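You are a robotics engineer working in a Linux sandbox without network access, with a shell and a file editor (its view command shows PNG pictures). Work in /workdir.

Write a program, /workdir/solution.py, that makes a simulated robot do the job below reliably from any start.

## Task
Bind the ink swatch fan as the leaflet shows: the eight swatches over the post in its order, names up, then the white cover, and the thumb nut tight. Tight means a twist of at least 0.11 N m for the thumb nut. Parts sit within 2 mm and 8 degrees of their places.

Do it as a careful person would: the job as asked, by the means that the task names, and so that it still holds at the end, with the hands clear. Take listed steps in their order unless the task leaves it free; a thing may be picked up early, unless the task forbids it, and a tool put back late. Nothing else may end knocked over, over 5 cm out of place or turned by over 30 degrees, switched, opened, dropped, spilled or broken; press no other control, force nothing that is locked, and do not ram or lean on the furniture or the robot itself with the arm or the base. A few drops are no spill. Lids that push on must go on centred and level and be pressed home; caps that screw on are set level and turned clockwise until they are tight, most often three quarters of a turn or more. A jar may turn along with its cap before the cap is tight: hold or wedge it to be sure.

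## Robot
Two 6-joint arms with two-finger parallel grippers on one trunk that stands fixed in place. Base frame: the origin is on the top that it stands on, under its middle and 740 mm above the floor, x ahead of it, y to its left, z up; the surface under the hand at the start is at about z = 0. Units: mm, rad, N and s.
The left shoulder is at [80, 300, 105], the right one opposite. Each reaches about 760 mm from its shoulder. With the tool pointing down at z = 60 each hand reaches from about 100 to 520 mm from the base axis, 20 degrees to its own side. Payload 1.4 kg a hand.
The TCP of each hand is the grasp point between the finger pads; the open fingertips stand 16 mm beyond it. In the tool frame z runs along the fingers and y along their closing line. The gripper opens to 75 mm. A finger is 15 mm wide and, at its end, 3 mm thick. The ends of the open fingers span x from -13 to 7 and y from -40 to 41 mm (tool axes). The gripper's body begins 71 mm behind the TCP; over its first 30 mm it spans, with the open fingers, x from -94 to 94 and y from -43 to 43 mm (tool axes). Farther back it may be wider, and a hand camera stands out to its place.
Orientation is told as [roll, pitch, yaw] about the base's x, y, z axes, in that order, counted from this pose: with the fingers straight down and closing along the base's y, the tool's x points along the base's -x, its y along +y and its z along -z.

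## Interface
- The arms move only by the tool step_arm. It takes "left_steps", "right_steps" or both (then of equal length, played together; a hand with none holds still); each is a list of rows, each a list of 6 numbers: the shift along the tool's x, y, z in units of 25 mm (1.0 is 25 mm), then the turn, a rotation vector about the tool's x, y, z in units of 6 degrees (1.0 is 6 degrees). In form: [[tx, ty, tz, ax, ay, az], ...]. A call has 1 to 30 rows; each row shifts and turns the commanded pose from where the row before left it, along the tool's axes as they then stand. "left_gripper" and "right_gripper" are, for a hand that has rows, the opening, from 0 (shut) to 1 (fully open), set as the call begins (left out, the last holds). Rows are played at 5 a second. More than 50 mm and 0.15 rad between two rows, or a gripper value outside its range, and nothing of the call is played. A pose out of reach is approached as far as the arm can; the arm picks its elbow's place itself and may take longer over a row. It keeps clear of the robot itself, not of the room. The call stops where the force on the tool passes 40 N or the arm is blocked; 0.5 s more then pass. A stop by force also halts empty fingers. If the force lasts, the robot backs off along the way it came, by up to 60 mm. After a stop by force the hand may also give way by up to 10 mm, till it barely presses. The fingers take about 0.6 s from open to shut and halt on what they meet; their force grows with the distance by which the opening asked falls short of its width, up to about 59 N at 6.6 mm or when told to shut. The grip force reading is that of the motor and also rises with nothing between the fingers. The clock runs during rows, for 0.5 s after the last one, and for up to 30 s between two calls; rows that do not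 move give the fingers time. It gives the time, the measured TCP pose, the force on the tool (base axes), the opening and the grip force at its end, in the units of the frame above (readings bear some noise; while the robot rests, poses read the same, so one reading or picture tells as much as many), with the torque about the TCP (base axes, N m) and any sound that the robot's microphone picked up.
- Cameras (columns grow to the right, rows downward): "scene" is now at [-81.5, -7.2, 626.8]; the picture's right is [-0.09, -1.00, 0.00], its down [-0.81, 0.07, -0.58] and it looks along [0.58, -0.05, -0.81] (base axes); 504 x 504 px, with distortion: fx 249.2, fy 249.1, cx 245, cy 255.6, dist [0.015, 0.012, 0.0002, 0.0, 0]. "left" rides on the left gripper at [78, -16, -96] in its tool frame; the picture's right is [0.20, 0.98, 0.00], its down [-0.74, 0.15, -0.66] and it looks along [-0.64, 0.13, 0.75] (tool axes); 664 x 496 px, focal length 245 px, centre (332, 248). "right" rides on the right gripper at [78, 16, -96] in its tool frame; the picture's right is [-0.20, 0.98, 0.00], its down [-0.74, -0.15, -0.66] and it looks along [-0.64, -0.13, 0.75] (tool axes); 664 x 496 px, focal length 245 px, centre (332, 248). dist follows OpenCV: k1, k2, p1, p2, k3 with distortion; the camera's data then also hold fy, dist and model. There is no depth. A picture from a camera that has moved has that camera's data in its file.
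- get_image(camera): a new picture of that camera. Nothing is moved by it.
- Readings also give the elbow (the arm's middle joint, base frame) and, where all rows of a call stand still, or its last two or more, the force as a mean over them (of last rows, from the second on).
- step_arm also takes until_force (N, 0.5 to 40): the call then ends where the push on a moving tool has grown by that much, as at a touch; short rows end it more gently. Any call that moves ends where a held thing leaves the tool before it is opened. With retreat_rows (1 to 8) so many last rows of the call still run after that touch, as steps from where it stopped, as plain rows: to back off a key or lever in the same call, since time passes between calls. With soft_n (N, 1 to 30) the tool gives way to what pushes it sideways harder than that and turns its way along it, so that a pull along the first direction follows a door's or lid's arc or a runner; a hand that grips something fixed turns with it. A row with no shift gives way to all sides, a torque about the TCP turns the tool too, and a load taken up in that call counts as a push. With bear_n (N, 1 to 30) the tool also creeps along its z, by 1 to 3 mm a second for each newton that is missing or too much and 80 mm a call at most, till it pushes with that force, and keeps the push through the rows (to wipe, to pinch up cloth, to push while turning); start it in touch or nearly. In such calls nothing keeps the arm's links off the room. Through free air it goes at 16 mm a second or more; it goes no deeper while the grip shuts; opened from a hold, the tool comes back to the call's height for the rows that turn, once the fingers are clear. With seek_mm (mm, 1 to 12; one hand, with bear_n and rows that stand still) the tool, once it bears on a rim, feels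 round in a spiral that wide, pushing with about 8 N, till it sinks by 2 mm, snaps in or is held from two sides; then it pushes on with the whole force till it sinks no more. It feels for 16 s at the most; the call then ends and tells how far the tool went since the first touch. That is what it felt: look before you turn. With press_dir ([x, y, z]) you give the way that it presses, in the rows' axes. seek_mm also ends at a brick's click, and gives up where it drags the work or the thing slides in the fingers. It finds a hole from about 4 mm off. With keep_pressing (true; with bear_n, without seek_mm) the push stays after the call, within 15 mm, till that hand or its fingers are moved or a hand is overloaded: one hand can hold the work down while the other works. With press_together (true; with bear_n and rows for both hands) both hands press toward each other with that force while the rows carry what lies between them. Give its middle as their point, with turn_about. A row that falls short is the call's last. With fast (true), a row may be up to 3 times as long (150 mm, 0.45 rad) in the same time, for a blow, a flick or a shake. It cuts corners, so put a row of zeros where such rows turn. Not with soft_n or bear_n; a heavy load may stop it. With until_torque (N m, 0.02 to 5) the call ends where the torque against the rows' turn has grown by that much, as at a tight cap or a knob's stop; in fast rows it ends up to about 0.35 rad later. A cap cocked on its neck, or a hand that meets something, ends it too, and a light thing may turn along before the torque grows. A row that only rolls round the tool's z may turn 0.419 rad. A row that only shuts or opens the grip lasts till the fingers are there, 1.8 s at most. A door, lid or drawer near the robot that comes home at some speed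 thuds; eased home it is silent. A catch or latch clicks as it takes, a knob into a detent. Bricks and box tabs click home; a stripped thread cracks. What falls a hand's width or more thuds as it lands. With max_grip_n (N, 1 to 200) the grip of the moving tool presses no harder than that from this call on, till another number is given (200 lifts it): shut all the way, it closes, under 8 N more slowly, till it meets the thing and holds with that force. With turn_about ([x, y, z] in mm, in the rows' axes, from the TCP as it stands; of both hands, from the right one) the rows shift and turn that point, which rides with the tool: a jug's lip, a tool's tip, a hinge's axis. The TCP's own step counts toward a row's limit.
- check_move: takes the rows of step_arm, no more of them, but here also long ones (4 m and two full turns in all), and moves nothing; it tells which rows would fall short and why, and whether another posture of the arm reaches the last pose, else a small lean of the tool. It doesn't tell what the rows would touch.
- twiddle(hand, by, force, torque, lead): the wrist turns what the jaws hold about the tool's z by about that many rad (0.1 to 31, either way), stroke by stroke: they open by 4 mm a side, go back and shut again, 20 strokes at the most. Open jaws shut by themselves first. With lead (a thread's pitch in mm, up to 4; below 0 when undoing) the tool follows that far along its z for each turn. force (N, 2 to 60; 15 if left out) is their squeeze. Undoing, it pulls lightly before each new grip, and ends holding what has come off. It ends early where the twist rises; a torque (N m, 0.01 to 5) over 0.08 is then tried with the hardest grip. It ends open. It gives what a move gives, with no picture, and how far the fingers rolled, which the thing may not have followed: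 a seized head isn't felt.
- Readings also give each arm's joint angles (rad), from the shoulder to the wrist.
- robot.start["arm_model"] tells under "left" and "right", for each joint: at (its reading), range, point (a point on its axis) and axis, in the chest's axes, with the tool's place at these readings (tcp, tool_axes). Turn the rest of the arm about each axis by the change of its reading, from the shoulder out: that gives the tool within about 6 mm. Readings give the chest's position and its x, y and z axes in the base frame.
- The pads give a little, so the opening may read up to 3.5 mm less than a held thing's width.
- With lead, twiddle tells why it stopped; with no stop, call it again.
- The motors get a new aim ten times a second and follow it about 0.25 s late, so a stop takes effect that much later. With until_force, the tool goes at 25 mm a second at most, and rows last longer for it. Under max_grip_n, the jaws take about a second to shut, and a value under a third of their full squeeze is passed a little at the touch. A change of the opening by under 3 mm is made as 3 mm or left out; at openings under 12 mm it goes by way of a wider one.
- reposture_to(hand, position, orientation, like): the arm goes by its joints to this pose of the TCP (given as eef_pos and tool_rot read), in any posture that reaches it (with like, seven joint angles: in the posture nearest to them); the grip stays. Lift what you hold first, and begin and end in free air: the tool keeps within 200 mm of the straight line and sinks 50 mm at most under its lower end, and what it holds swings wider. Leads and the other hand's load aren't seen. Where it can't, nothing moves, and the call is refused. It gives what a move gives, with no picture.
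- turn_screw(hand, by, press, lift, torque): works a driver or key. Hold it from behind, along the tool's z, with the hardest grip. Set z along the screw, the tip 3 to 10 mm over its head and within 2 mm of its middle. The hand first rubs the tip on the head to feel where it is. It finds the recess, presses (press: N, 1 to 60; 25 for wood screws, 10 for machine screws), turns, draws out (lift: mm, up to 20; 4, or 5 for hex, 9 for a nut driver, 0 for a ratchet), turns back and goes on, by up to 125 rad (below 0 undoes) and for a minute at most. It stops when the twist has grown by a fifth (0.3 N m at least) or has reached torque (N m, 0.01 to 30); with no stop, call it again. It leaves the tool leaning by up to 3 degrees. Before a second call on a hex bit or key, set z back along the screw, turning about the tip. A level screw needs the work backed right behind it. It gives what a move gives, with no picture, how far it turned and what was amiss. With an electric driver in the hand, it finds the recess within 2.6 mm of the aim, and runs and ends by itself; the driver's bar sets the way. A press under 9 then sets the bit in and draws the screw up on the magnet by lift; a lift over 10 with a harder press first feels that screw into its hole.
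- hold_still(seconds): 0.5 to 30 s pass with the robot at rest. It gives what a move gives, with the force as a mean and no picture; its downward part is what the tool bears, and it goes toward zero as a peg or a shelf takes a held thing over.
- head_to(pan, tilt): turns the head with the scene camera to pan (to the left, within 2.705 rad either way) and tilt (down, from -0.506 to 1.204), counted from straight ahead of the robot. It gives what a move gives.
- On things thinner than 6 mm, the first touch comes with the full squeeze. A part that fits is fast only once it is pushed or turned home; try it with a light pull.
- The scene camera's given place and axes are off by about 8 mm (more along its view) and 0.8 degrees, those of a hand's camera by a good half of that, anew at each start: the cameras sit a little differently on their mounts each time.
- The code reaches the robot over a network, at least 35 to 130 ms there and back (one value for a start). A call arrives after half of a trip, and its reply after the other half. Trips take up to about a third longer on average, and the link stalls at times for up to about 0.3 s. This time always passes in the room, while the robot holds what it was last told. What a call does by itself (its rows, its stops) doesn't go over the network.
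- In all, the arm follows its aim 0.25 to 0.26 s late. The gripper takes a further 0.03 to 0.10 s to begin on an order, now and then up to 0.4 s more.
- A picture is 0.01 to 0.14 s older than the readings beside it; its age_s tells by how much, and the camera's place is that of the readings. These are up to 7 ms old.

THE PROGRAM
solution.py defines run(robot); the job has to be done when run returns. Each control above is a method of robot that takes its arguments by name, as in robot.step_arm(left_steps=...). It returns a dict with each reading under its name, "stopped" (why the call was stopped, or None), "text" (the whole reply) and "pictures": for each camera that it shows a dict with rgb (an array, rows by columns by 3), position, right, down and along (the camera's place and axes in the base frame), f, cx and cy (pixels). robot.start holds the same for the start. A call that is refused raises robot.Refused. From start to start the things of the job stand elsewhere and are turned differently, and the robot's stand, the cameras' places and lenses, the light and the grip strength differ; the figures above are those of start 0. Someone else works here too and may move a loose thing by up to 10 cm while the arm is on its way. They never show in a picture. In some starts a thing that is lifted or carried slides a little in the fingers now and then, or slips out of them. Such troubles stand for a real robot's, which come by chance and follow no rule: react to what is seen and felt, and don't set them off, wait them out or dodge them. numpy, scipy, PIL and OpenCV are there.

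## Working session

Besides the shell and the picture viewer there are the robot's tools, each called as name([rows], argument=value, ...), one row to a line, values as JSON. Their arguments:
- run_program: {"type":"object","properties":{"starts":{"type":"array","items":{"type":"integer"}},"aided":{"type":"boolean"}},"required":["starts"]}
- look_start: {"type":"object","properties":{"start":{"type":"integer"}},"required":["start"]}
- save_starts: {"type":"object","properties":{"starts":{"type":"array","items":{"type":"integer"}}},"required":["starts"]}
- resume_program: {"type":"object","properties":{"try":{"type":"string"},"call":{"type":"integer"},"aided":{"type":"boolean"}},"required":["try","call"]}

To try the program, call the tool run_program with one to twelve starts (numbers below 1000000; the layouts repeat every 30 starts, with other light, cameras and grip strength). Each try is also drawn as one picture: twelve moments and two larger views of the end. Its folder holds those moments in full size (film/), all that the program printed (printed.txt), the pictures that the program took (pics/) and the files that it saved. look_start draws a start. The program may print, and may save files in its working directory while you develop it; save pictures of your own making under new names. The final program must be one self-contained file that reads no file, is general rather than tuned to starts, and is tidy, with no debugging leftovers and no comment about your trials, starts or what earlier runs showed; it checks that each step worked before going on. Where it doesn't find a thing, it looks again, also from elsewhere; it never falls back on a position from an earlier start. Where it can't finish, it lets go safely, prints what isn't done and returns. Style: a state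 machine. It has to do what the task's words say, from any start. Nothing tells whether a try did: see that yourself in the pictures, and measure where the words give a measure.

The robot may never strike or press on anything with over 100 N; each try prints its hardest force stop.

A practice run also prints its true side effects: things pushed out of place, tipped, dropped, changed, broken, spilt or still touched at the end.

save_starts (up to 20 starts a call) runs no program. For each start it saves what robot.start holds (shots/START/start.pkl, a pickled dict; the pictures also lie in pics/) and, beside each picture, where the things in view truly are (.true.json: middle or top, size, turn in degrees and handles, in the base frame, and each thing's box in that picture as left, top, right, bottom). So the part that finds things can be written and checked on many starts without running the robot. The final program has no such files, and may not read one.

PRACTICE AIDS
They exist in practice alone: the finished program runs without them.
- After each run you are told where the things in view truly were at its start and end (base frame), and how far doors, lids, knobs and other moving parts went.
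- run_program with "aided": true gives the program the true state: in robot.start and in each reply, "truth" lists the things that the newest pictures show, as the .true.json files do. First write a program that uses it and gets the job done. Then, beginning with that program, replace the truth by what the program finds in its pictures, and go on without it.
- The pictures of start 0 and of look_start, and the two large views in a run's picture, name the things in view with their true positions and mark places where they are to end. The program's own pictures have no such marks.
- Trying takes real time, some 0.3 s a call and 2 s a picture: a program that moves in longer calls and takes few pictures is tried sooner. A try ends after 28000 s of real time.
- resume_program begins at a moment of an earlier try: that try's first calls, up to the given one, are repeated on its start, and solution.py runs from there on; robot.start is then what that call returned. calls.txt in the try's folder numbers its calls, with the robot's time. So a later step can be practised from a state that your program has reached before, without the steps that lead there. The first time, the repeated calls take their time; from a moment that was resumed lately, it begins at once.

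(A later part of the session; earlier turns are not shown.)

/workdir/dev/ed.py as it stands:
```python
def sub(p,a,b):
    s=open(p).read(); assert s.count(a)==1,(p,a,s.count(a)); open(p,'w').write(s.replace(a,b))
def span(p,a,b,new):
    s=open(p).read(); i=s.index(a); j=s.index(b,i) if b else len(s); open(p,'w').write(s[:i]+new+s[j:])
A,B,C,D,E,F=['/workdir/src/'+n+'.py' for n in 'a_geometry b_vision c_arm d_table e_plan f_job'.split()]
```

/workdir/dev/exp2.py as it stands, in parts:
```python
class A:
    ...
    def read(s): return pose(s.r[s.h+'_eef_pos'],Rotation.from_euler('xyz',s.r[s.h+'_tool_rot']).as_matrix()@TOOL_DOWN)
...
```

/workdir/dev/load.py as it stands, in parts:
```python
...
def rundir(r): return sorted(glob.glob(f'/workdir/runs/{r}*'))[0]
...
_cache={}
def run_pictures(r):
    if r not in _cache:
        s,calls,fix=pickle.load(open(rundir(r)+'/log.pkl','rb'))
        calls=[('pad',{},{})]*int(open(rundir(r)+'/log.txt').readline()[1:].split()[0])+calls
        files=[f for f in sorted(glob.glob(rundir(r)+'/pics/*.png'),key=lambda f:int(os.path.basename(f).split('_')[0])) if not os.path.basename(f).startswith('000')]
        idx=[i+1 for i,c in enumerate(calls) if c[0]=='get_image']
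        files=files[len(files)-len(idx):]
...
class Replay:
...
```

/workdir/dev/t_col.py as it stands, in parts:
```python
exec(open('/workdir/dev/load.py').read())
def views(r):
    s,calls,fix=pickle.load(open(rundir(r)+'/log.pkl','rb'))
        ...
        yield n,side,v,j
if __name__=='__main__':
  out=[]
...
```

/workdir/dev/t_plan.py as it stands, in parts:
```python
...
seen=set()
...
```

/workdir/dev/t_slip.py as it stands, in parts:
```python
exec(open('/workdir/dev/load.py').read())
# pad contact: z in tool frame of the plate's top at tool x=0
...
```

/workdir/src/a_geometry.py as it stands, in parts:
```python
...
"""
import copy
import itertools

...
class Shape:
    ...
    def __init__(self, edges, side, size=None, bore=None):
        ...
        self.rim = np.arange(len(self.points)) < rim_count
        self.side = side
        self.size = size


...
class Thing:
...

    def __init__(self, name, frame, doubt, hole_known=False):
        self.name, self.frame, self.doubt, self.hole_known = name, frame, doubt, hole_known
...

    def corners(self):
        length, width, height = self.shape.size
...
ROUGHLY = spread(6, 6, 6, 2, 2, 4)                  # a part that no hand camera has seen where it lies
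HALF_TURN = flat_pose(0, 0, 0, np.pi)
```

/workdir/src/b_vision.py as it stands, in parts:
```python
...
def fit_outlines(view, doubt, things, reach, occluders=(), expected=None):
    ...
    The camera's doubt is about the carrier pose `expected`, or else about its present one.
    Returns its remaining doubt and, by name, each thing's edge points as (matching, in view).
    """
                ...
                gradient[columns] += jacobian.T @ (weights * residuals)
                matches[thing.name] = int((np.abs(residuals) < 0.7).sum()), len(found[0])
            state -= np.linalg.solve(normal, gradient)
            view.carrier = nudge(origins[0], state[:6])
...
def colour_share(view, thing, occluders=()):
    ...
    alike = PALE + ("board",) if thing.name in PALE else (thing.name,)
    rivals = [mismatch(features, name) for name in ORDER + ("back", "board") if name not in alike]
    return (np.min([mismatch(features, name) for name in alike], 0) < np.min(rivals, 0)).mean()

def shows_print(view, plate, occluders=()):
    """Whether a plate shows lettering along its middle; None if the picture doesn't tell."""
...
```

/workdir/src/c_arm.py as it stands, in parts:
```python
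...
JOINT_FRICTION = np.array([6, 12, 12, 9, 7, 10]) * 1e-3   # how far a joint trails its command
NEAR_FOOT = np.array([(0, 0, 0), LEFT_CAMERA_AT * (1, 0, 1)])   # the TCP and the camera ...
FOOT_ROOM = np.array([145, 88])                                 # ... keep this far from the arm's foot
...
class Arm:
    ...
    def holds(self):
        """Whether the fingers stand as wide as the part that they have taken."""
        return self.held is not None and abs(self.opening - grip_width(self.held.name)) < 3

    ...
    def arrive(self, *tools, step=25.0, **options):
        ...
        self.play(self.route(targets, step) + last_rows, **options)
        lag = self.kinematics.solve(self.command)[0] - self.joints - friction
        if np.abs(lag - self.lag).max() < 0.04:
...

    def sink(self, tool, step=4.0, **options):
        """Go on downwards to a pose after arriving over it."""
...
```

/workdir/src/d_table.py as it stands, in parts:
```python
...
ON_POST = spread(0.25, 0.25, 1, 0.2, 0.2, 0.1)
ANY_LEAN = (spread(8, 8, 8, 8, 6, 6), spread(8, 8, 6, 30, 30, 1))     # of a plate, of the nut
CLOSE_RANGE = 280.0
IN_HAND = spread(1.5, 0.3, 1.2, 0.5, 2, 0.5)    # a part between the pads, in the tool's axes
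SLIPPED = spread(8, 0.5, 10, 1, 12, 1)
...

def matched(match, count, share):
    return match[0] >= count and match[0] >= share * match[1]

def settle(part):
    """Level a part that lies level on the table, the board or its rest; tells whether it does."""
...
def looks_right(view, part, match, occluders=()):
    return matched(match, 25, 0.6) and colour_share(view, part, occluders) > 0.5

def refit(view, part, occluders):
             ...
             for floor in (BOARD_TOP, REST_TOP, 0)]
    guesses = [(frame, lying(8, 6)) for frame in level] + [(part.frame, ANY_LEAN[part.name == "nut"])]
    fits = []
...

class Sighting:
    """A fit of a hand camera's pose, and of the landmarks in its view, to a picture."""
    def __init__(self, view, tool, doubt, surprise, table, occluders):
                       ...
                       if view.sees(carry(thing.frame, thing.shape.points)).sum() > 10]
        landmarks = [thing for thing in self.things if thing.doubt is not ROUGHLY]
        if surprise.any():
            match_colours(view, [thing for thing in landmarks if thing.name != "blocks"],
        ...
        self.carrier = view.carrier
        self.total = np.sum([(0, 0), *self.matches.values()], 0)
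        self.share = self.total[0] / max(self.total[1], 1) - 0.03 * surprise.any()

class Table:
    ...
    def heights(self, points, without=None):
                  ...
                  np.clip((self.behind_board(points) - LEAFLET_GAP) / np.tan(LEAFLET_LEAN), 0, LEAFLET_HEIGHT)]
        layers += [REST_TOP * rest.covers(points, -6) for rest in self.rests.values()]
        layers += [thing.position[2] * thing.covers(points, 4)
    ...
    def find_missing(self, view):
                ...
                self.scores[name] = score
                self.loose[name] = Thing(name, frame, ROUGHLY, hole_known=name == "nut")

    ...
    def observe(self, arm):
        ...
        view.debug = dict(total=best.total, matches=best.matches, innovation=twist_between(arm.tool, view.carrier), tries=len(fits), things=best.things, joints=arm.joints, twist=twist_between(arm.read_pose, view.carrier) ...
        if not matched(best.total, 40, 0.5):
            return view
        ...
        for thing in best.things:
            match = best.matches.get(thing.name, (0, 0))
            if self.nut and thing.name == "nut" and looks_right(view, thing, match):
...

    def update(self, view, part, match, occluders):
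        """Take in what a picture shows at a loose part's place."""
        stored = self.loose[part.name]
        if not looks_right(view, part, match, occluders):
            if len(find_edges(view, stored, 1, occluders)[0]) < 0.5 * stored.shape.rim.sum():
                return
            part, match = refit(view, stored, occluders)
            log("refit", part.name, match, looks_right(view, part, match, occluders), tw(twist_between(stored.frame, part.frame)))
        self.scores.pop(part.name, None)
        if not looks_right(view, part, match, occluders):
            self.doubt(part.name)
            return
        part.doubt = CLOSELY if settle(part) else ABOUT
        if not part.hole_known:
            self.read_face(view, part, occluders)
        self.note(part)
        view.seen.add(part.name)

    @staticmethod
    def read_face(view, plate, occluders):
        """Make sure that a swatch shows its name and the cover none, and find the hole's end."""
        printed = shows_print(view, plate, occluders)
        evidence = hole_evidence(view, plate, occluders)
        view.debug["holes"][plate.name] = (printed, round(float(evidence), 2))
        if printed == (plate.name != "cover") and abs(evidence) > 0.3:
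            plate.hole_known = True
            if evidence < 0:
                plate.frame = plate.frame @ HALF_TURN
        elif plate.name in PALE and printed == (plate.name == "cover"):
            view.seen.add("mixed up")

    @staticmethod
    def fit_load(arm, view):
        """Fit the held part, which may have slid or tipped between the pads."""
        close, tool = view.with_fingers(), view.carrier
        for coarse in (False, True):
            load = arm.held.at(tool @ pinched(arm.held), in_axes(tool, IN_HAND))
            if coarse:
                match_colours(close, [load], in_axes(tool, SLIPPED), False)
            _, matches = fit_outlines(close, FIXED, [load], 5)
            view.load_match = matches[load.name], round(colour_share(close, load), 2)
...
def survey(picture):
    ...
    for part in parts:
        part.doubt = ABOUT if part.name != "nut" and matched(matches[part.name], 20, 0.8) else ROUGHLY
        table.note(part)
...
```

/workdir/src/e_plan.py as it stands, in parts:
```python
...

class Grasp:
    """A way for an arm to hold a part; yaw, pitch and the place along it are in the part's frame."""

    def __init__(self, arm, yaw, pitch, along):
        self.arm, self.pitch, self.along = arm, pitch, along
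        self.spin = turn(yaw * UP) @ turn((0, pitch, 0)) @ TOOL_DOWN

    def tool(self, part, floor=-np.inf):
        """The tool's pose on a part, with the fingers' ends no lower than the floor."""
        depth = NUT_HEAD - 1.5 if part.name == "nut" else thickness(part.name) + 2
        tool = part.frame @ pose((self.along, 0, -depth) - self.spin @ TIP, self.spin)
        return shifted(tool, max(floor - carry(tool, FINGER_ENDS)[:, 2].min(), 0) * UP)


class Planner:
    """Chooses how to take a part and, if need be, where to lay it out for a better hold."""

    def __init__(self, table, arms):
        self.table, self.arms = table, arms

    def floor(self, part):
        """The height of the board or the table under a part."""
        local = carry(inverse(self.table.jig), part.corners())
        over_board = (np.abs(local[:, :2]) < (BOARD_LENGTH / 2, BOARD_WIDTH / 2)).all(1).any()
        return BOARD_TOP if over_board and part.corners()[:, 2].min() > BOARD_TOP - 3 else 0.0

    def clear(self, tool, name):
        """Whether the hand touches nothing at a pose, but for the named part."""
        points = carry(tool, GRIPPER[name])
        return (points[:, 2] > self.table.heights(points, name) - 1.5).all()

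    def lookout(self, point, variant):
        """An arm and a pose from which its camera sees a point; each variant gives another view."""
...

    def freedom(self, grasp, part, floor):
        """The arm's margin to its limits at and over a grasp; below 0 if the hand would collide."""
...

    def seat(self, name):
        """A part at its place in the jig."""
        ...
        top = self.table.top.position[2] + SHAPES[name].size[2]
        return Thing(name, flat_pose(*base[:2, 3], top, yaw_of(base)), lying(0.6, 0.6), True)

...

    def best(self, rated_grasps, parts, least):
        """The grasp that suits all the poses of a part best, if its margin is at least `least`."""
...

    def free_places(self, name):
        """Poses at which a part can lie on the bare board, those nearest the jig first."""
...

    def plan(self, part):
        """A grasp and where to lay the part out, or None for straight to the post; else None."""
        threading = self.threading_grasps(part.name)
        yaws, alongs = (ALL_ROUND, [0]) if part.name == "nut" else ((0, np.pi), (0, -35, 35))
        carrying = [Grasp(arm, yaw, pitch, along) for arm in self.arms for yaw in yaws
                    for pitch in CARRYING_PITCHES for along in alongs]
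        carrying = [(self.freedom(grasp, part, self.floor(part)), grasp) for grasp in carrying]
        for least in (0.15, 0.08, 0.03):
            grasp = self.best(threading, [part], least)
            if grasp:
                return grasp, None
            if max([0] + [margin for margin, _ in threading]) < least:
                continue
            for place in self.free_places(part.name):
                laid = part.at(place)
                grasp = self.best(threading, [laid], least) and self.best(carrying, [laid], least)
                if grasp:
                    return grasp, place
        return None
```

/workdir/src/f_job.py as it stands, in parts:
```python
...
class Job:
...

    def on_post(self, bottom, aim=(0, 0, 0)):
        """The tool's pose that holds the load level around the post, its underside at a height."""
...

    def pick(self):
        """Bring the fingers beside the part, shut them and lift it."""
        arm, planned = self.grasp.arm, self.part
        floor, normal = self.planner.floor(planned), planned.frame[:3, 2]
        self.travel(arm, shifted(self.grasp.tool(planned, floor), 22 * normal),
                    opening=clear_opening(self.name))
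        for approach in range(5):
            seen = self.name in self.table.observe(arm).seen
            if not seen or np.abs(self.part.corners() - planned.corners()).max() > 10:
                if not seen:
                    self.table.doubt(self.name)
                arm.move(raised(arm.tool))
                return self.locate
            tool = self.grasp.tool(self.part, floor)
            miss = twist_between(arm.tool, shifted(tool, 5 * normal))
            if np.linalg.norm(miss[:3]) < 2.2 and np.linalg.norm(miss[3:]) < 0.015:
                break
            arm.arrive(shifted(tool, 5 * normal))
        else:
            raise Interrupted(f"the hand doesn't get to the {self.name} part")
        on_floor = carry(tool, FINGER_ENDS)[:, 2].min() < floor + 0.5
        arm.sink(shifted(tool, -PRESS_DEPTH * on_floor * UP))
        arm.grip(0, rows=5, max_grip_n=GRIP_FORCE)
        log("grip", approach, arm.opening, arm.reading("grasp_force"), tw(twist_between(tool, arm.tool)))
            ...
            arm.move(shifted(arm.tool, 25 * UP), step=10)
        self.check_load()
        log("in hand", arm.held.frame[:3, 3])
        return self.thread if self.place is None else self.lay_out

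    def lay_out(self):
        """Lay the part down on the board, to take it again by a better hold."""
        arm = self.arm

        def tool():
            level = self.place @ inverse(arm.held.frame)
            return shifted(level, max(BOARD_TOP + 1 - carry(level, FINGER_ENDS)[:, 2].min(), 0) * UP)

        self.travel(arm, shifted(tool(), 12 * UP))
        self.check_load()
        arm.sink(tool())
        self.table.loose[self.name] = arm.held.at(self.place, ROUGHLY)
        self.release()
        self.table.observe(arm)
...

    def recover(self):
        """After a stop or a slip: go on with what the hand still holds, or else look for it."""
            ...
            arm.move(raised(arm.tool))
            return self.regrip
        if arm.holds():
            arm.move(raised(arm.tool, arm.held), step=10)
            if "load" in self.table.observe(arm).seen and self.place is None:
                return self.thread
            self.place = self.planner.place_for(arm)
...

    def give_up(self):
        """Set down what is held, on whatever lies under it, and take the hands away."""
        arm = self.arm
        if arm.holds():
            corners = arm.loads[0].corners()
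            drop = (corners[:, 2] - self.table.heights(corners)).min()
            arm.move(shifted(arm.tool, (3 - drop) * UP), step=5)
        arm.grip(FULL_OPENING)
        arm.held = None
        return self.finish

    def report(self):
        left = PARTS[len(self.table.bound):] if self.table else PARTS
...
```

View /workdir/view/t.png

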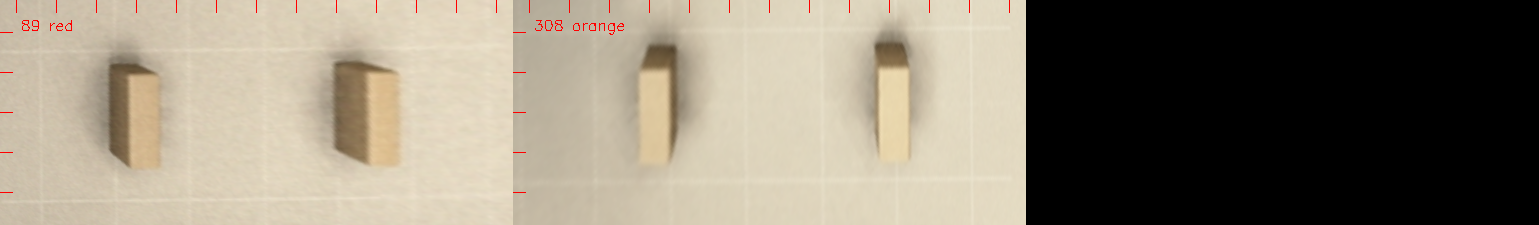

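```bash
cd /workdir && cp -r src dev/src_017 && python3 - <<'E'
exec(open('dev/ed.py').read())
# ---- geometry
sub(A,"""        self.side = side
        self.size = size""","""        self.ends = self.rim & (np.abs(self.normals[:, 0]) > 0.7)
        self.side = side
        self.size = size""")
span(A,"    def __init__(self, name, frame, doubt, hole_known=False):","    def corners(self):",'''    def __init__(self, name, frame, doubt, hole_clue=0.0):
        self.name, self.frame, self.doubt = name, frame, doubt
        self.hole_clue = hole_clue      # how clearly the hole has been seen at the +x end
        self.shape = SHAPES[name]

    @property
    def position(self):
        return self.frame[:3, 3]

    @property
    def hole_known(self):
        return self.name == "nut" or self.hole_clue > 0.3

    @property
    def known(self):
        """Whether a hand camera has seen it where it lies, and which end has the hole."""
        return self.hole_known and self.doubt is not ROUGHLY

    @property
    def leans(self):
        return self.doubt is LEANING

    def at(self, frame, doubt=None):
        """A copy at another pose."""
        return Thing(self.name, frame, self.doubt if doubt is None else doubt, self.hole_clue)

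''')
sub(A,"HALF_TURN =","LEANING = floating(2, 20)       # an upright stand-in for a leaning nut, with its x downhill\nHALF_TURN =")
# ---- vision
sub(B,"""    Returns its remaining doubt and, by name, each thing's edge points as (matching, in view).""",
"""    Returns its remaining doubt and, by name, each thing's match: the numbers of its edge points
    that match and that are in view, of the whole outline and then of its ends.""")
sub(B,"""                matches[thing.name] = int((np.abs(residuals) < 0.7).sum()), len(found[0])
""","""                hits, ends = np.abs(residuals) < 0.7, thing.shape.ends[found[0]]
                matches[thing.name] = np.array([hits.sum(), len(ends), hits[ends[found[3]]].sum(), ends.sum()])
""")
sub(B,"""ORDER + ("back", "board") if name not in alike]""","""ORDER + ("board",) if name not in alike]""")
sub(B,"""def shows_print(""",'''def nut_patch(view, middle):
    """The nut's colour around a point: the sight line to its centroid, and its area in mm²."""
    sight = (middle - view.eye) / np.linalg.norm(middle - view.eye)
    across = np.cross(sight, UP) / np.linalg.norm(sight[:2])
    disc = grid(*[np.arange(-18.0, 19)] * 2, 0)[..., :2]
    offsets = disc[np.linalg.norm(disc, axis=2) < 18] @ np.array([across, np.cross(sight, across)])
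    area = 0
    for _ in range(5):
        points = middle + offsets
        inside = view.sees(points) & (mismatch(view.features(points), "nut") < 5)
        area = inside.sum()
        middle = points[inside].mean(0) if area else middle
    return middle - view.eye, area


def shows_print(''')
# ---- arm
sub(C,'''        """Whether the fingers stand as wide as the part that they have taken."""
        return self.held is not None and abs(self.opening - grip_width(self.held.name)) < 3''',
'''        """Whether the fingers press on something as wide as the part that they have taken."""
        return (self.held is not None and abs(self.opening - grip_width(self.held.name)) < 3
                and self.reading("grasp_force") > 5)''')
span(C,"        lag = self.kinematics.solve(self.command)[0] - self.joints - friction","    def sink(",'''        commanded = self.kinematics.solve(self.command)[0]
        change = np.clip(commanded - self.joints - friction - self.lag, -MAX_LAG, MAX_LAG)
        lag = self.lag + change * (0.9 if len(tools) > 1 else 0.45)
        self.lag = np.clip(lag, -MAX_LAG, MAX_LAG)
        # What the joints can't account for is a drift of the commanded pose as it is counted here.
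        self.command = nudge(self.command, twist_between(self.posture(commanded),
                                                         self.posture(commanded + self.lag - lag)))

''')
sub(C,"NEAR_FOOT =","MAX_LAG = 0.025                                           # how far it sags besides\nNEAR_FOOT =")
E
cat > dev/t_nut.py <<'E'
exec(open('/workdir/dev/t_col.py').read().split("if __name__")[0].replace("def views","Thing.hole_clue=1.0\ndef views"))
tiles=[]
c=np.array([469.1,-182,12.])
for n,side,v,j in views('017_start15'):
    p=v.project(c[None])[0]
    d=np.linalg.norm(v.eye-c)
    if 20<p[0]<644 and 20<p[1]<320 and d<300 and v.sees(c[None])[0]:
        sight,area=nut_patch(v,c+(5,3,4))
        q=v.eye+sight*(12-v.eye[2])/sight[2]
        r=int(245*45/d)
        im=cv2.getRectSubPix(v.rgb.astype(np.uint8),(2*r,2*r),(float(p[0]),float(p[1])))
        im=cv2.resize(im,(260,260),interpolation=cv2.INTER_CUBIC)
        m=mismatch(colour_features(im.astype(np.float32),v.board_colour),'nut')
        im=im[...,::-1].copy(); im[m<5]=im[m<5]*0.5+np.array([120,0,0])
        cv2.putText(im,f'{n}{side[0]} {area} {(q-c)[:2].round(1)}',(3,14),0,0.5,(0,0,255),1)
        tiles.append(im)
tiles=tiles[:21]
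while len(tiles)%7: tiles.append(np.zeros_like(tiles[0]))
cv2.imwrite('/workdir/view/t.png',np.vstack([np.hstack(tiles[i:i+7]) for i in range(0,len(tiles),7)]))
E
python3 dev/t_nut.py
```

```text
(no output)
```

View /workdir/view/t.png

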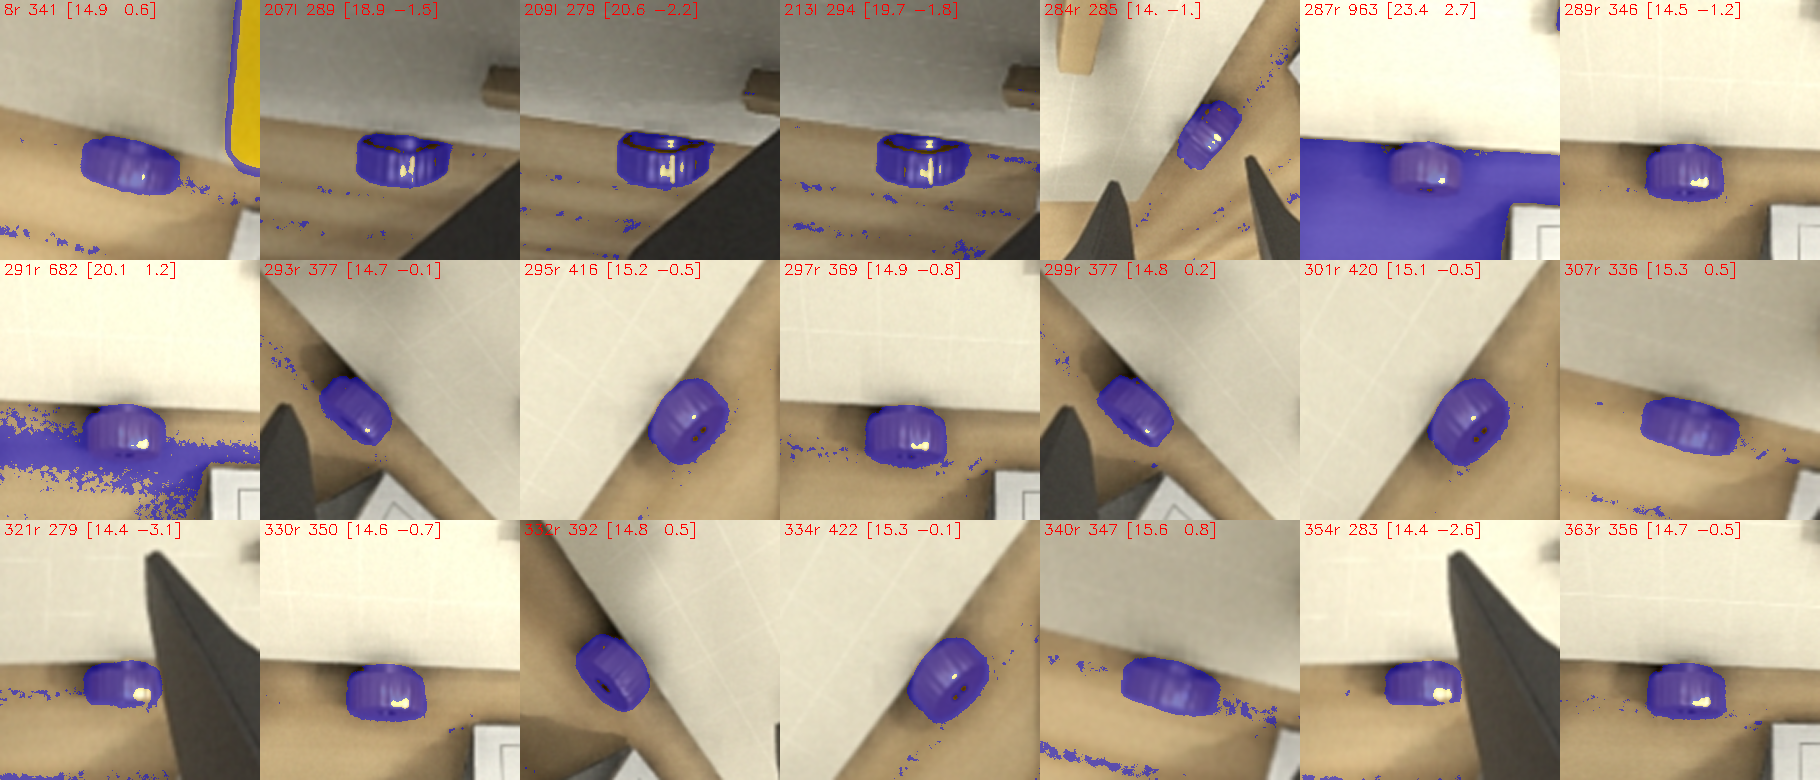

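```bash
cd /workdir && python3 - <<'E'
exec(open('dev/ed.py').read())
span(B,"def nut_patch(","def shows_print(",'''def brass_patch(view, middle):
    """The sight line to the middle of a nut-sized yellow patch near a point, or None."""
    sight = (middle - view.eye) / np.linalg.norm(middle - view.eye)
    across = np.cross(sight, UP) / np.linalg.norm(sight[:2])
    square = grid(*[np.arange(-18.0, 19)] * 2, 0)[..., :2]
    disc = square[np.linalg.norm(square, axis=2) < 18] @ np.array([across, np.cross(sight, across)])
    for _ in range(5):
        points = middle + disc
        yellowness = view.features(points)[:, 2] * view.sees(points)
        ground, peak = np.percentile(yellowness, (50, 90))
        patch = points[yellowness >= (ground + peak) / 2]
        middle = patch.mean(0)
    return middle - view.eye if peak - ground > 0.2 and 180 < len(patch) < 480 else None


''')
E
sed -i 's/sight,area=nut_patch(v,c+(5,3,4))/sight=brass_patch(v,c+(20,3,4)); print(n,None if sight is None else (v.eye+sight*(12-v.eye[2])\/sight[2]-c).round(1), j.table.jig[:2,3]); continue/' dev/t_nut.py; sed -i '/^tiles=tiles/,$d' dev/t_nut.py; python3 dev/t_nut.py
```

```text
8 [14.3  0.   0. ] [333.52  59.67]
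207 [17.8 -1.4  0. ] [333.52  59.67]
209 [18.1 -1.7 -0. ] [333.52  59.67]
213 [17.5 -1.2  0. ] [333.52  59.67]
284 [13.3  0.1  0. ] [333.52  59.67]
287 [13.5 -1.5  0. ] [333.52  59.67]
289 [13.4 -1.8  0. ] [333.52  59.67]
291 [13.5 -1.8  0. ] [333.52  59.67]
293 [13.4 -1.   0. ] [333.52  59.67]
295 [14.8 -0.2  0. ] [333.52  59.67]
297 [13.3 -1.3  0. ] [333.52  59.67]
299 [13.5 -0.7  0. ] [333.52  59.67]
301 [14.7 -0.2  0. ] [333.52  59.67]
307 [14.7  0.1  0. ] [333.52  59.67]
321 [12.9 -2.9  0. ] [333.52  59.67]
330 [13.3 -1.4  0. ] [333.52  59.67]
332 [14.2  0.2  0. ] [333.52  59.67]
334 [14.6  0.1  0. ] [333.52  59.67]
340 [14.7  0.2  0. ] [333.52  59.67]
354 [13.  -2.8  0. ] [333.52  59.67]
363 [13.3 -1.4  0. ] [333.52  59.67]
365 [14.2  0.2  0. ] [333.52  59.67]
367 [13.5 -0.5  0. ] [333.52  59.67]
369 [13.7 -0.8  0. ] [333.52  59.67]
371 [14.8  0.   0. ] [333.52  59.67]
373 [13.6 -0.8  0. ] [333.52  59.67]
375 [13.4 -1.   0. ] [333.52  59.67]
377 [14.8 -0.1  0. ] [333.52  59.67]
383 [14.4  0.2  0. ] [333.52  59.67]
397 [12.9 -2.9  0. ] [333.52  59.67]
406 [13.3 -1.   0. ] [333.52  59.67]
408 [14.3  0.2  0. ] [333.52  59.67]
410 [14.6  0.1  0. ] [333.52  59.67]
```

```bash
cd /workdir && python3 - <<'E'
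exec(open('dev/ed.py').read())
sub(B,'''    """The sight line to the middle of a nut-sized yellow patch near a point, or None."""''','''    """The middle of a nut-sized yellow patch near a point, as far from the eye as that; or None."""''')
sub(B,"    return middle - view.eye if peak - ground > 0.2 and 180 < len(patch) < 480 else None","    log('brass', round(peak - ground, 2), len(patch), middle)\n    return middle if peak - ground > 0.25 and 180 < len(patch) < 480 else None")
sub(D,"ANY_LEAN = (spread(8, 8, 8, 8, 6, 6), spread(8, 8, 6, 30, 30, 1))     # of a plate, of the nut","ANY_LEAN = spread(8, 8, 8, 8, 8, 6)")
span(D,"def matched(","def settle(",'''def agreement(match):
    """The share of an outline that matches; its ends count on their own, as they fix it lengthwise."""
    hits, count, end_hits, end_count = match
    return min(hits / max(count, 40), 0.1 + end_hits / max(end_count, 10))


''')
sub(D,"    return matched(match, 25, 0.6) and colour_share","    return agreement(match) >= 0.6 and colour_share")
span(D,"    guesses = [(frame, lying(8, 6))","class Sighting",'''    guesses = [(frame, lying(8, 6)) for frame in level] + [(part.frame, ANY_LEAN)]
    fits = []
    for frame, doubt in guesses:
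        trial = part.at(frame, doubt)
        match_colours(view, [trial], doubt, False, occluders)
        fits.append((trial, fit_outlines(view, FIXED, [trial], 5, occluders)[1][part.name]))
        if agreement(fits[-1][1]) > 0.8:
            break
    return max(fits, key=lambda fit: agreement(fit[1]))


''')
sub(D,"if thing.doubt is not ROUGHLY]\n        if surprise","if thing.doubt is not ROUGHLY and not thing.leans]\n        if surprise")
sub(D,"""        self.total = np.sum([(0, 0), *self.matches.values()], 0)
        self.share = self.total[0] / max(self.total[1], 1) - 0.03 * surprise.any()""",
"""        self.total = np.sum([NO_MATCH, *self.matches.values()], 0)[:2]
        self.share = self.total[0] / max(self.total[1], 80) - 0.03 * surprise.any()""")
sub(D,"CLOSE_RANGE = 280.0","CLOSE_RANGE = 280.0\nNO_MATCH = (0, 0, 0, 0)")
sub(D,"        if not matched(best.total, 40, 0.5):","        if best.share < 0.5:")
sub(D,"best.matches.get(thing.name, (0, 0))","best.matches.get(thing.name, NO_MATCH)")
sub(D,"rest.covers(points, -6)","rest.covers(points, (-20, -4))")
sub(D,"Thing(name, frame, ROUGHLY, hole_known=name == \"nut\")","Thing(name, frame, ROUGHLY)")
span(D,"    def update(self, view, part","    @staticmethod\n    def fit_load",'''    def update(self, view, part, match, occluders):
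        """Take in what a picture shows at a loose part's place."""
        stored = self.loose[part.name]
        if not looks_right(view, part, match, occluders):
            in_view = find_edges(view, stored, 1, occluders)[0]
            if len(in_view) < 0.5 * stored.shape.rim.sum() or stored.shape.ends[in_view].sum() < 10:
                return
            part, match = refit(view, stored, occluders)
            log("refit", part.name, match, looks_right(view, part, match, occluders), tw(twist_between(stored.frame, part.frame)))
        self.scores.pop(part.name, None)
        found = looks_right(view, part, match, occluders)
        part.doubt = CLOSELY if settle(part) else ABOUT
        if part.name == "nut" and not (found and part.doubt is CLOSELY):
            part = self.leaning_nut(view, stored)
            found = part is not None
        elif found and part.name != "nut":
            self.read_face(view, part, occluders)
        if found:
            self.note(part)
            view.seen.add(part.name)
        else:
            self.doubt(stored.name)

    def leaning_nut(self, view, nut):
        """A stand-in for a nut that shows its colour but doesn't lie level; None if it isn't there."""
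        middle = brass_patch(view, nut.position - NUT_HEAD / 2 * UP)
        if middle is None:
            return None
        ring = np.pad(round_edge(0, NUT_RADIUS + 3, 1, 36)[0], ((0, 0), (0, 1)))
        for _ in range(2):
            heights = self.heights(middle + ring, "nut")
            if not nut.leans:
                sight = middle - view.eye
                middle = view.eye + sight * (heights.min() + NUT_RADIUS - view.eye[2]) / sight[2]
        downhill = (heights.mean() - heights) @ ring
        return nut.at(flat_pose(*middle + NUT_HEAD / 2 * UP, np.arctan2(downhill[1], downhill[0])), LEANING)

    @staticmethod
    def read_face(view, plate, occluders):
        """Make sure that a swatch shows its name and the cover none, and weigh up the hole's end."""
        printed = shows_print(view, plate, occluders)
        view.debug["holes"][plate.name] = (printed, round(float(hole_evidence(view, plate, occluders)), 2))
        if plate.hole_known or printed == (plate.name != "cover"):
            clue = plate.hole_clue + hole_evidence(view, plate, occluders)
            plate.hole_clue = min(abs(clue), 1.5)
            if clue < 0:
                plate.frame = plate.frame @ HALF_TURN
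        elif plate.name in PALE and printed == (plate.name == "cover"):
            view.seen.add("mixed up")

''')
sub(D,"""        close, tool = view.with_fingers(), view.carrier
        for coarse""","""        close, tool = view.with_fingers(), view.carrier
        if arm.held.leans:
            if brass_patch(close, carry(tool @ arm.held.frame, -NUT_HEAD / 2 * UP)) is not None:
                view.seen.add("load")
            return
        for coarse""")
sub(D,"matched(matches[part.name], 20, 0.8)","agreement(matches[part.name]) > 0.7")
# ---- planner
span(E,"class Grasp:","    def clear(self",'''class Grasp:
    """A way for an arm to hold a part; yaw, pitch and the place along it are in the part's frame."""

    def __init__(self, arm, yaw, pitch, along):
        self.arm, self.pitch, self.along = arm, pitch, along
        self.key = (arm.side, yaw, pitch, along)
        self.spin = turn(yaw * UP) @ turn((0, pitch, 0)) @ TOOL_DOWN

    def tool(self, part):
        """The tool's pose on a part, with the fingers' ends a little past its middle."""
        middle = NUT_HEAD / 2 if part.name == "nut" else thickness(part.name) / 2
        return part.frame @ pose((self.along, 0, -middle) - self.spin @ (TIP - 3.2 * UP), self.spin)


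class Planner:
    """Chooses how to take a part and, if need be, where to lay it out for a better hold."""

    def __init__(self, table, arms):
        self.table, self.arms = table, arms
        self.setbacks = collections.Counter()       # by part and grasp

    def reach_down(self, grasp, part):
        """The tool's pose for a grasp, as deep as what lies under the part lets the fingers go.

        Also gives the room that is left under the fingers' ends; below 0 if they stand short.
        """
        tool = grasp.tool(part)
        ends = carry(tool, FINGER_ENDS * (1, grip_width(part.name) / PLATE_WIDTH, 1))
        room = (ends[:, 2] - self.table.heights(ends, part.name)).min()
        return shifted(tool, max(-room, 0) * UP), room

''')
span(E,"    def freedom(self","    def seat(",'''    def freedom(self, grasp, part):
        """The arm's margin to its limits at and over a grasp; below 0 if the hand would collide."""
        margin = grasp.arm.solve(grasp.tool(part))[1]
        if margin < 0:
            return margin
        tool, room = self.reach_down(grasp, part)
        if room < -5 or not self.clear(tool, part.name):
            return -1.0
        return min(margin, grasp.arm.solve(raised(tool))[1])

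''')
sub(E,"lying(0.6, 0.6), True)","lying(0.6, 0.6), 1.0)")
span(E,"    def best(self","    def free_places(",'''    def best(self, rated_grasps, part, least):
        """The grasp that suits a part best, of those with a margin of at least `least`."""
        best_score, best_grasp = -np.inf, None
        for margin, grasp in rated_grasps:
            if margin >= least:
                margin = min(margin, self.freedom(grasp, part))
            score = (min(margin, 0.25) - 0.25 * abs(grasp.pitch) - 0.001 * abs(grasp.along)
                     - 0.03 * self.setbacks[part.name, grasp.key])
            if margin >= least and score > best_score:
                best_score, best_grasp = score, grasp
        return best_grasp

''')
span(E,"    def plan(self, part):",None,'''    def plan(self, part):
        """A grasp and where to lay the part out, or None for straight to the post; else None."""
        threading = self.threading_grasps(part.name)
        yaws = ALL_ROUND if part.name == "nut" and not part.leans else (0, np.pi)
        carrying = [Grasp(arm, yaw, pitch, along) for arm in self.arms for yaw in yaws
                    for pitch in CARRYING_PITCHES for along in ([0] if part.name == "nut" else (0, -35, 35))]
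        carrying = [(self.freedom(grasp, part), grasp) for grasp in carrying]
        for least in (0.15, 0.08, 0.03):
            grasp = not part.leans and self.best(threading, part, least)
            if grasp:
                return grasp, None
            if any(max([0] + [margin for margin, _ in rated]) < least for rated in (threading, carrying)):
                continue
            for place in self.free_places(part.name):
                laid = part.at(place)
                grasp = self.best(threading, laid, least) and self.best(carrying, laid, least)
                if grasp:
                    return grasp, place
        return None
''')
sub(A,"import copy\n","import collections\nimport copy\n")
E
grep -n "floor" src/*.py | grep -v "^src/d_table"; cat dev/t_plan.py
```

```text
src/f_job.py:159:        floor, normal = self.planner.floor(planned), planned.frame[:3, 2]
src/f_job.py:160:        self.travel(arm, shifted(self.grasp.tool(planned, floor), 22 * normal),
src/f_job.py:169:            tool = self.grasp.tool(self.part, floor)
src/f_job.py:176:        on_floor = carry(tool, FINGER_ENDS)[:, 2].min() < floor + 0.5
src/f_job.py:177:        arm.sink(shifted(tool, -PRESS_DEPTH * on_floor * UP))
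exec(open('dev/truefit.py').read().split("if __name__")[0])
seen=set()
for s in range(30):
    b=tuple(truth(s)['back']['centre'][:2])
    if b in seen: continue
    seen.add(b); st=start(s)
    class Fake: start=st
    arms=[Arm(Fake,h) for h in('left','right')]; tb=true_things(s); tb.rests=dict(tb.loose); P=Planner(tb,arms); o=[]; t0=time.time()
    th=[f'{m:.2f}' for m,g in P.threading_grasps('red')]
    for n in ORDER:
        r=P.plan(tb.loose[n])
        if r is None: o.append(n+' NONE')
        else:
            g,pl=r; o.append(f"{n[:3]}:{g.arm.side[0]}{np.degrees(g.pitch):.0f}/{g.along:.0f}"+('' if pl is None else f"→({pl[0,3]-b[0]:.0f},{pl[1,3]-b[1]:.0f},{np.degrees(yaw_of(pl)):.0f}){np.degrees(P.plan(tb.loose[n].at(pl))[0].pitch):.0f}"))
        tb.bound.append(P.seat(n)); del tb.loose[n]
    print(b,th,*o,round(time.time()-t0,1))
```

```bash
cd /workdir && python3 - <<'E'
exec(open('dev/ed.py').read())
sub(E,"""        tool, room = self.reach_down(grasp, part)
        if room < -5 or not self.clear(tool, part.name):""","""        tool = self.reach_down(grasp, part)[0]
        hold = -carry(inverse(part.frame) @ tool, FINGER_ENDS)[:, 2].min()
        if hold < 0.5 * part.shape.side or not self.clear(tool, part.name):""")
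sub(D,"""        if part.name == "nut" and not (found and part.doubt is CLOSELY):
            part = self.leaning_nut(view, stored)
            found = part is not None
        elif found and part.name != "nut":
            self.read_face(view, part, occluders)
        if found:
""","""        if part.name != "nut":
            if found:
                self.read_face(view, part, occluders)
        elif not (found and part.doubt is CLOSELY):
            part = self.leaning_nut(view, stored) if len(self.bound) == len(ORDER) else None
            found = part is not None
        if found:
""")
span(F,"    def pick(self):","        arm.grip(0, rows=5",'''    def pick(self):
        """Bring the fingers beside the part, shut them and lift it."""
        arm, planned = self.grasp.arm, self.part
        normal = planned.frame[:3, 2]
        self.planner.setbacks[self.name, self.grasp.key] += 1
        self.travel(arm, shifted(self.planner.reach_down(self.grasp, planned)[0], 22 * normal),
                    opening=clear_opening(self.name))
        for approach in range(5):
            seen = self.name in self.table.observe(arm).seen
            if not seen:
                self.table.doubt(self.name)
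            if not (seen and self.part.resembles(planned)):
                arm.move(raised(arm.tool))
                return self.locate
            tool, room = self.planner.reach_down(self.grasp, self.part)
            miss = twist_between(arm.tool, shifted(tool, 5 * normal))
            if np.linalg.norm(miss[:3]) < 2.2 and np.linalg.norm(miss[3:]) < 0.015:
                break
            arm.arrive(shifted(tool, 5 * normal))
        else:
            raise Interrupted(f"the hand doesn't get to the {self.name} part")
        arm.sink(shifted(tool, -PRESS_DEPTH * (room < 0.5) * UP))
''')
sub(F,'''        self.check_load()
        log("in hand", arm.held.frame[:3, 3])
''','''        self.check_load()
        self.planner.setbacks[self.name, self.grasp.key] -= 1
        log("in hand", arm.held.frame[:3, 3])
''')
sub(A,"    def corners(self):",'''    def resembles(self, other):
        """Whether it lies about as the other does."""
        return self.leans == other.leans and np.abs(self.corners() - other.corners()).max() < 10

    def corners(self):''')
span(F,"    def lay_out(self):","    def recover(self):",'''    def lay_out(self):
        """Lay the part down on the board, to take it again by a better hold."""
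        arm = self.arm
        self.travel(arm, shifted(self.on_board(), 12 * UP))
        self.check_load()
        arm.sink(self.on_board())
        self.table.loose[self.name] = arm.held.at(self.place, ROUGHLY)
        self.release()
        self.table.observe(arm)
        log("laid", self.part and self.part.known, self.part and tw(twist_between(self.place, self.part.frame)))
        return self.locate

''')
sub(F,"    def on_post(self, bottom",'''    def on_board(self):
        """The tool's pose that holds the load just over its place on the board."""
        tool = self.place @ inverse(self.arm.held.frame)
        return shifted(tool, max(BOARD_TOP + 1 - carry(tool, FINGER_ENDS)[:, 2].min(), 0) * UP)

    def on_post(self, bottom''')
sub(F,'''            return self.regrip
        if arm.holds():
''','''            return self.regrip
        if arm.held:
            arm.grip(0, rows=4)
        if arm.holds():
''')
span(F,"    def give_up(self):","        arm.grip(FULL_OPENING)",'''    def give_up(self):
        """Set down what is held, on the board or else on what lies under it, and take the hands away."""
        arm = self.arm
        if arm.holds():
            self.place = self.planner.place_for(arm)
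            if self.place is None:
                corners = arm.loads[0].corners()
                drop = (corners[:, 2] - self.table.heights(corners)).min()
                arm.move(shifted(arm.tool, (3 - drop) * UP), step=5)
            else:
                self.travel(arm, self.on_board())
''')
E
cat > dev/t_replay.py <<'E'
# replays every state of a run against its recorded replies; usage: t_replay.py run... 
exec(open('/workdir/dev/load.py').read())
class Diverged(Exception): pass
class Tape:
    class Refused(Exception): pass
    def __init__(s,r,n): s.r,s.n=r,n; s.calls,s.files=run_pictures(r)
    def __getattr__(s,name):
        def f(**kw):
            if s.n>=len(s.calls) or s.calls[s.n][0]!=name: raise Diverged(f'{s.n}: {name}')
            s.n+=1
            if name=='get_image':
                if kw['camera'] not in s.calls[s.n-1][2]['pictures']: raise Diverged(f'{s.n}: camera')
                return Replay(s.r,s.n).get_image(**kw)
            return s.calls[s.n-1][2]
        return f
def upgrade(j):
    if not j.table: return
    t=j.table
    for th in [t.board,t.blocks,t.back,t.nut,*t.bound,*t.loose.values(),*t.rests.values()]+[a.held for a in j.arms]:
        if th is not None and 'hole_known' in th.__dict__: th.hole_clue=1.0*th.__dict__.pop('hole_known')
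    if not hasattr(j.planner,'setbacks'): j.planner.setbacks=collections.Counter()
    if j.grasp and not hasattr(j.grasp,'key'): j.grasp.key=0
def sequence(r):
    out=[]
    for l in open(rundir(r)+'/log.txt'):
        w=l.split()
        if len(w)>3 and w[2]=='STATE': out.append((int(w[0][1:]),w[3]))
    return out
TAPE=None; OUT=[]
def log(*a): OUT.append((TAPE.n if TAPE else 0,)+a)
def replay(r,lo=0,hi=10**6,skip=('plan',)):
    global TAPE
    seq=sequence(r)
    for k,(n,name) in enumerate(seq):
        if not lo<=n<=hi or name in skip: continue
        j=load_state(f'{rundir(r)}/s/{n:03d}_{name}.pkl'); upgrade(j)
        TAPE=j.robot=Tape(r,n)
        for a in j.arms: a.robot=TAPE
        OUT.clear()
        try: nxt=j.step(getattr(j,name)); got=(TAPE.n,nxt.__name__ if nxt else None)
        except Diverged as e: got=('diverged',str(e))
        want=seq[k+1] if k+1<len(seq) else None
        yield n,name,j,got,want
if __name__=='__main__':
    stats=[]
    _lr=looks_right
    def looks_right(view,part,match,occluders=()):
        ok=_lr(view,part,match,occluders); caller=sys._getframe(1).f_code.co_name
        stats.append((caller,part.name,np.array(match),colour_share(view,part,occluders),ok,TAPE.r,TAPE.n)); return ok
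    _rf=Table.read_face
    for r in sys.argv[1].split(','):
        for n,name,j,got,want in replay(r,*map(int,sys.argv[2:])):
            if got!=want and want: print(r,n,name,j.name,'got',got,'want',want,[o for o in OUT if o[1] in('refit','accept','brass')][-3:],flush=True)
    pickle.dump(stats,open(f'/workdir/dev/stats_{sys.argv[1][:20]}.pkl','wb'))
E
(time python3 dev/t_replay.py 017_start1,017_start4,017_start5 > dev/o1.txt 2>&1 &  python3 dev/t_replay.py 017_start8,017_start0,017_start9 0 420 > dev/o2.txt 2>&1; wait); cut -c1-330 dev/o1.txt dev/o2.txt
```

```text
017_start1 239 pick grey got ('diverged', '246: get_image') want (249, 'lay_out') []
The fan is bound and its nut is tight.
thread: stopped in row 1 (left hand): the held thing left the tool; the commanded pose is now the measured one
017_start4 93 recover yellow got (96, 'locate') want (95, 'locate') []
pick: the yellow part isn't as it was in the fingers
017_start4 99 pick yellow got (106, 'recover') want (107, 'thread') []
thread: stopped in row 1 (left hand): the held thing left the tool; the commanded pose is now the measured one
017_start4 108 recover yellow got (111, 'locate') want (110, 'locate') []
017_start4 237 pick brown got ('diverged', '242: get_image') want (245, 'thread') []
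The fan is bound and its nut is tight.
The fan is bound and its nut is tight.
017_start8 31 pick orange got ('diverged', '38: step_arm') want (45, 'lay_out') []
turn_nut: stopped in row 6 (right hand): the held thing left the tool; the commanded pose is now the measured one
pick: the orange part isn't as it was in the fingers
017_start0 46 pick orange got (54, 'recover') want (55, 'thread') []
thread: stopped in row 1 (left hand): the held thing left the tool; the commanded pose is now the measured one
017_start0 56 recover orange got (59, 'locate') want (58, 'locate') []
pick: the grey part isn't as it was in the fingers
017_start0 243 pick grey got (251, 'recover') want (250, 'locate') []
pick: the grey part isn't as it was in the fingers
017_start0 253 pick grey got (263, 'recover') want (262, 'locate') []
017_start0 265 pick grey got ('diverged', '272: get_image') want (272, 'locate') []
017_start0 275 pick grey got ('diverged', '282: get_image') want (282, 'locate') []
017_start0 285 pick grey got ('diverged', '292: get_image') want (292, 'locate') []
pick: the grey part isn't as it was in the fingers
017_start0 295 pick grey got (303, 'recover') want (302, 'locate') []
pick: the grey part isn't as it was in the fingers
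017_start0 305 pick grey got (313, 'recover') want (312, 'locate') []
pick: the grey part isn't as it was in the fingers
017_start0 315 pick grey got (323, 'recover') want (322, 'locate') []
pick: the grey part isn't as it was in the fingers
017_start0 325 pick grey got (333, 'recover') want (332, 'locate') []
017_start0 335 pick grey got ('diverged', '342: get_image') want (342, 'locate') []
pick: the grey part isn't as it was in the fingers
017_start0 345 pick grey got (353, 'recover') want (352, 'locate') []
pick: the grey part isn't as it was in the fingers
017_start0 355 pick grey got (363, 'give_up') want (362, 'locate') []
Not done: these parts are not on the post: grey, cover, nut
017_start9 67 pick yellow got (71, 'locate') want (76, 'lay_out') []
017_start9 82 pick yellow got (89, 'locate') want (92, 'thread') []
thread: stopped in row 9 (left hand): the held thing left the tool; the commanded pose is now the measured one
017_start9 93 recover yellow got ('diverged', '95: step_arm') want (95, 'confirm') []
pick: the green part isn't as it was in the fingers
017_start9 140 pick green got (147, 'recover') want (148, 'lay_out') []
pick: the green part isn't as it was in the fingers
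017_start9 164 recover green got (167, 'locate') want (166, 'locate') []
pick: the brown part isn't as it was in the fingers
017_start9 273 pick brown got (282, 'recover') want (283, 'thread') []
thread: stopped in row 1 (left hand): the held thing left the tool; the commanded pose is now the measured one
017_start9 284 recover brown got (287, 'locate') want (286, 'locate') []
017_start9 315 pick grey got (318, 'locate') want (323, 'thread') []
017_start9 323 thread grey got ('diverged', '325: step_arm') want (326, 'recover') []
017_start9 326 recover grey got ('diverged', '327: step_arm') want (328, 'lay_out') []
real	0m54.407s
user	0m52.422s
sys	0m1.453s
```

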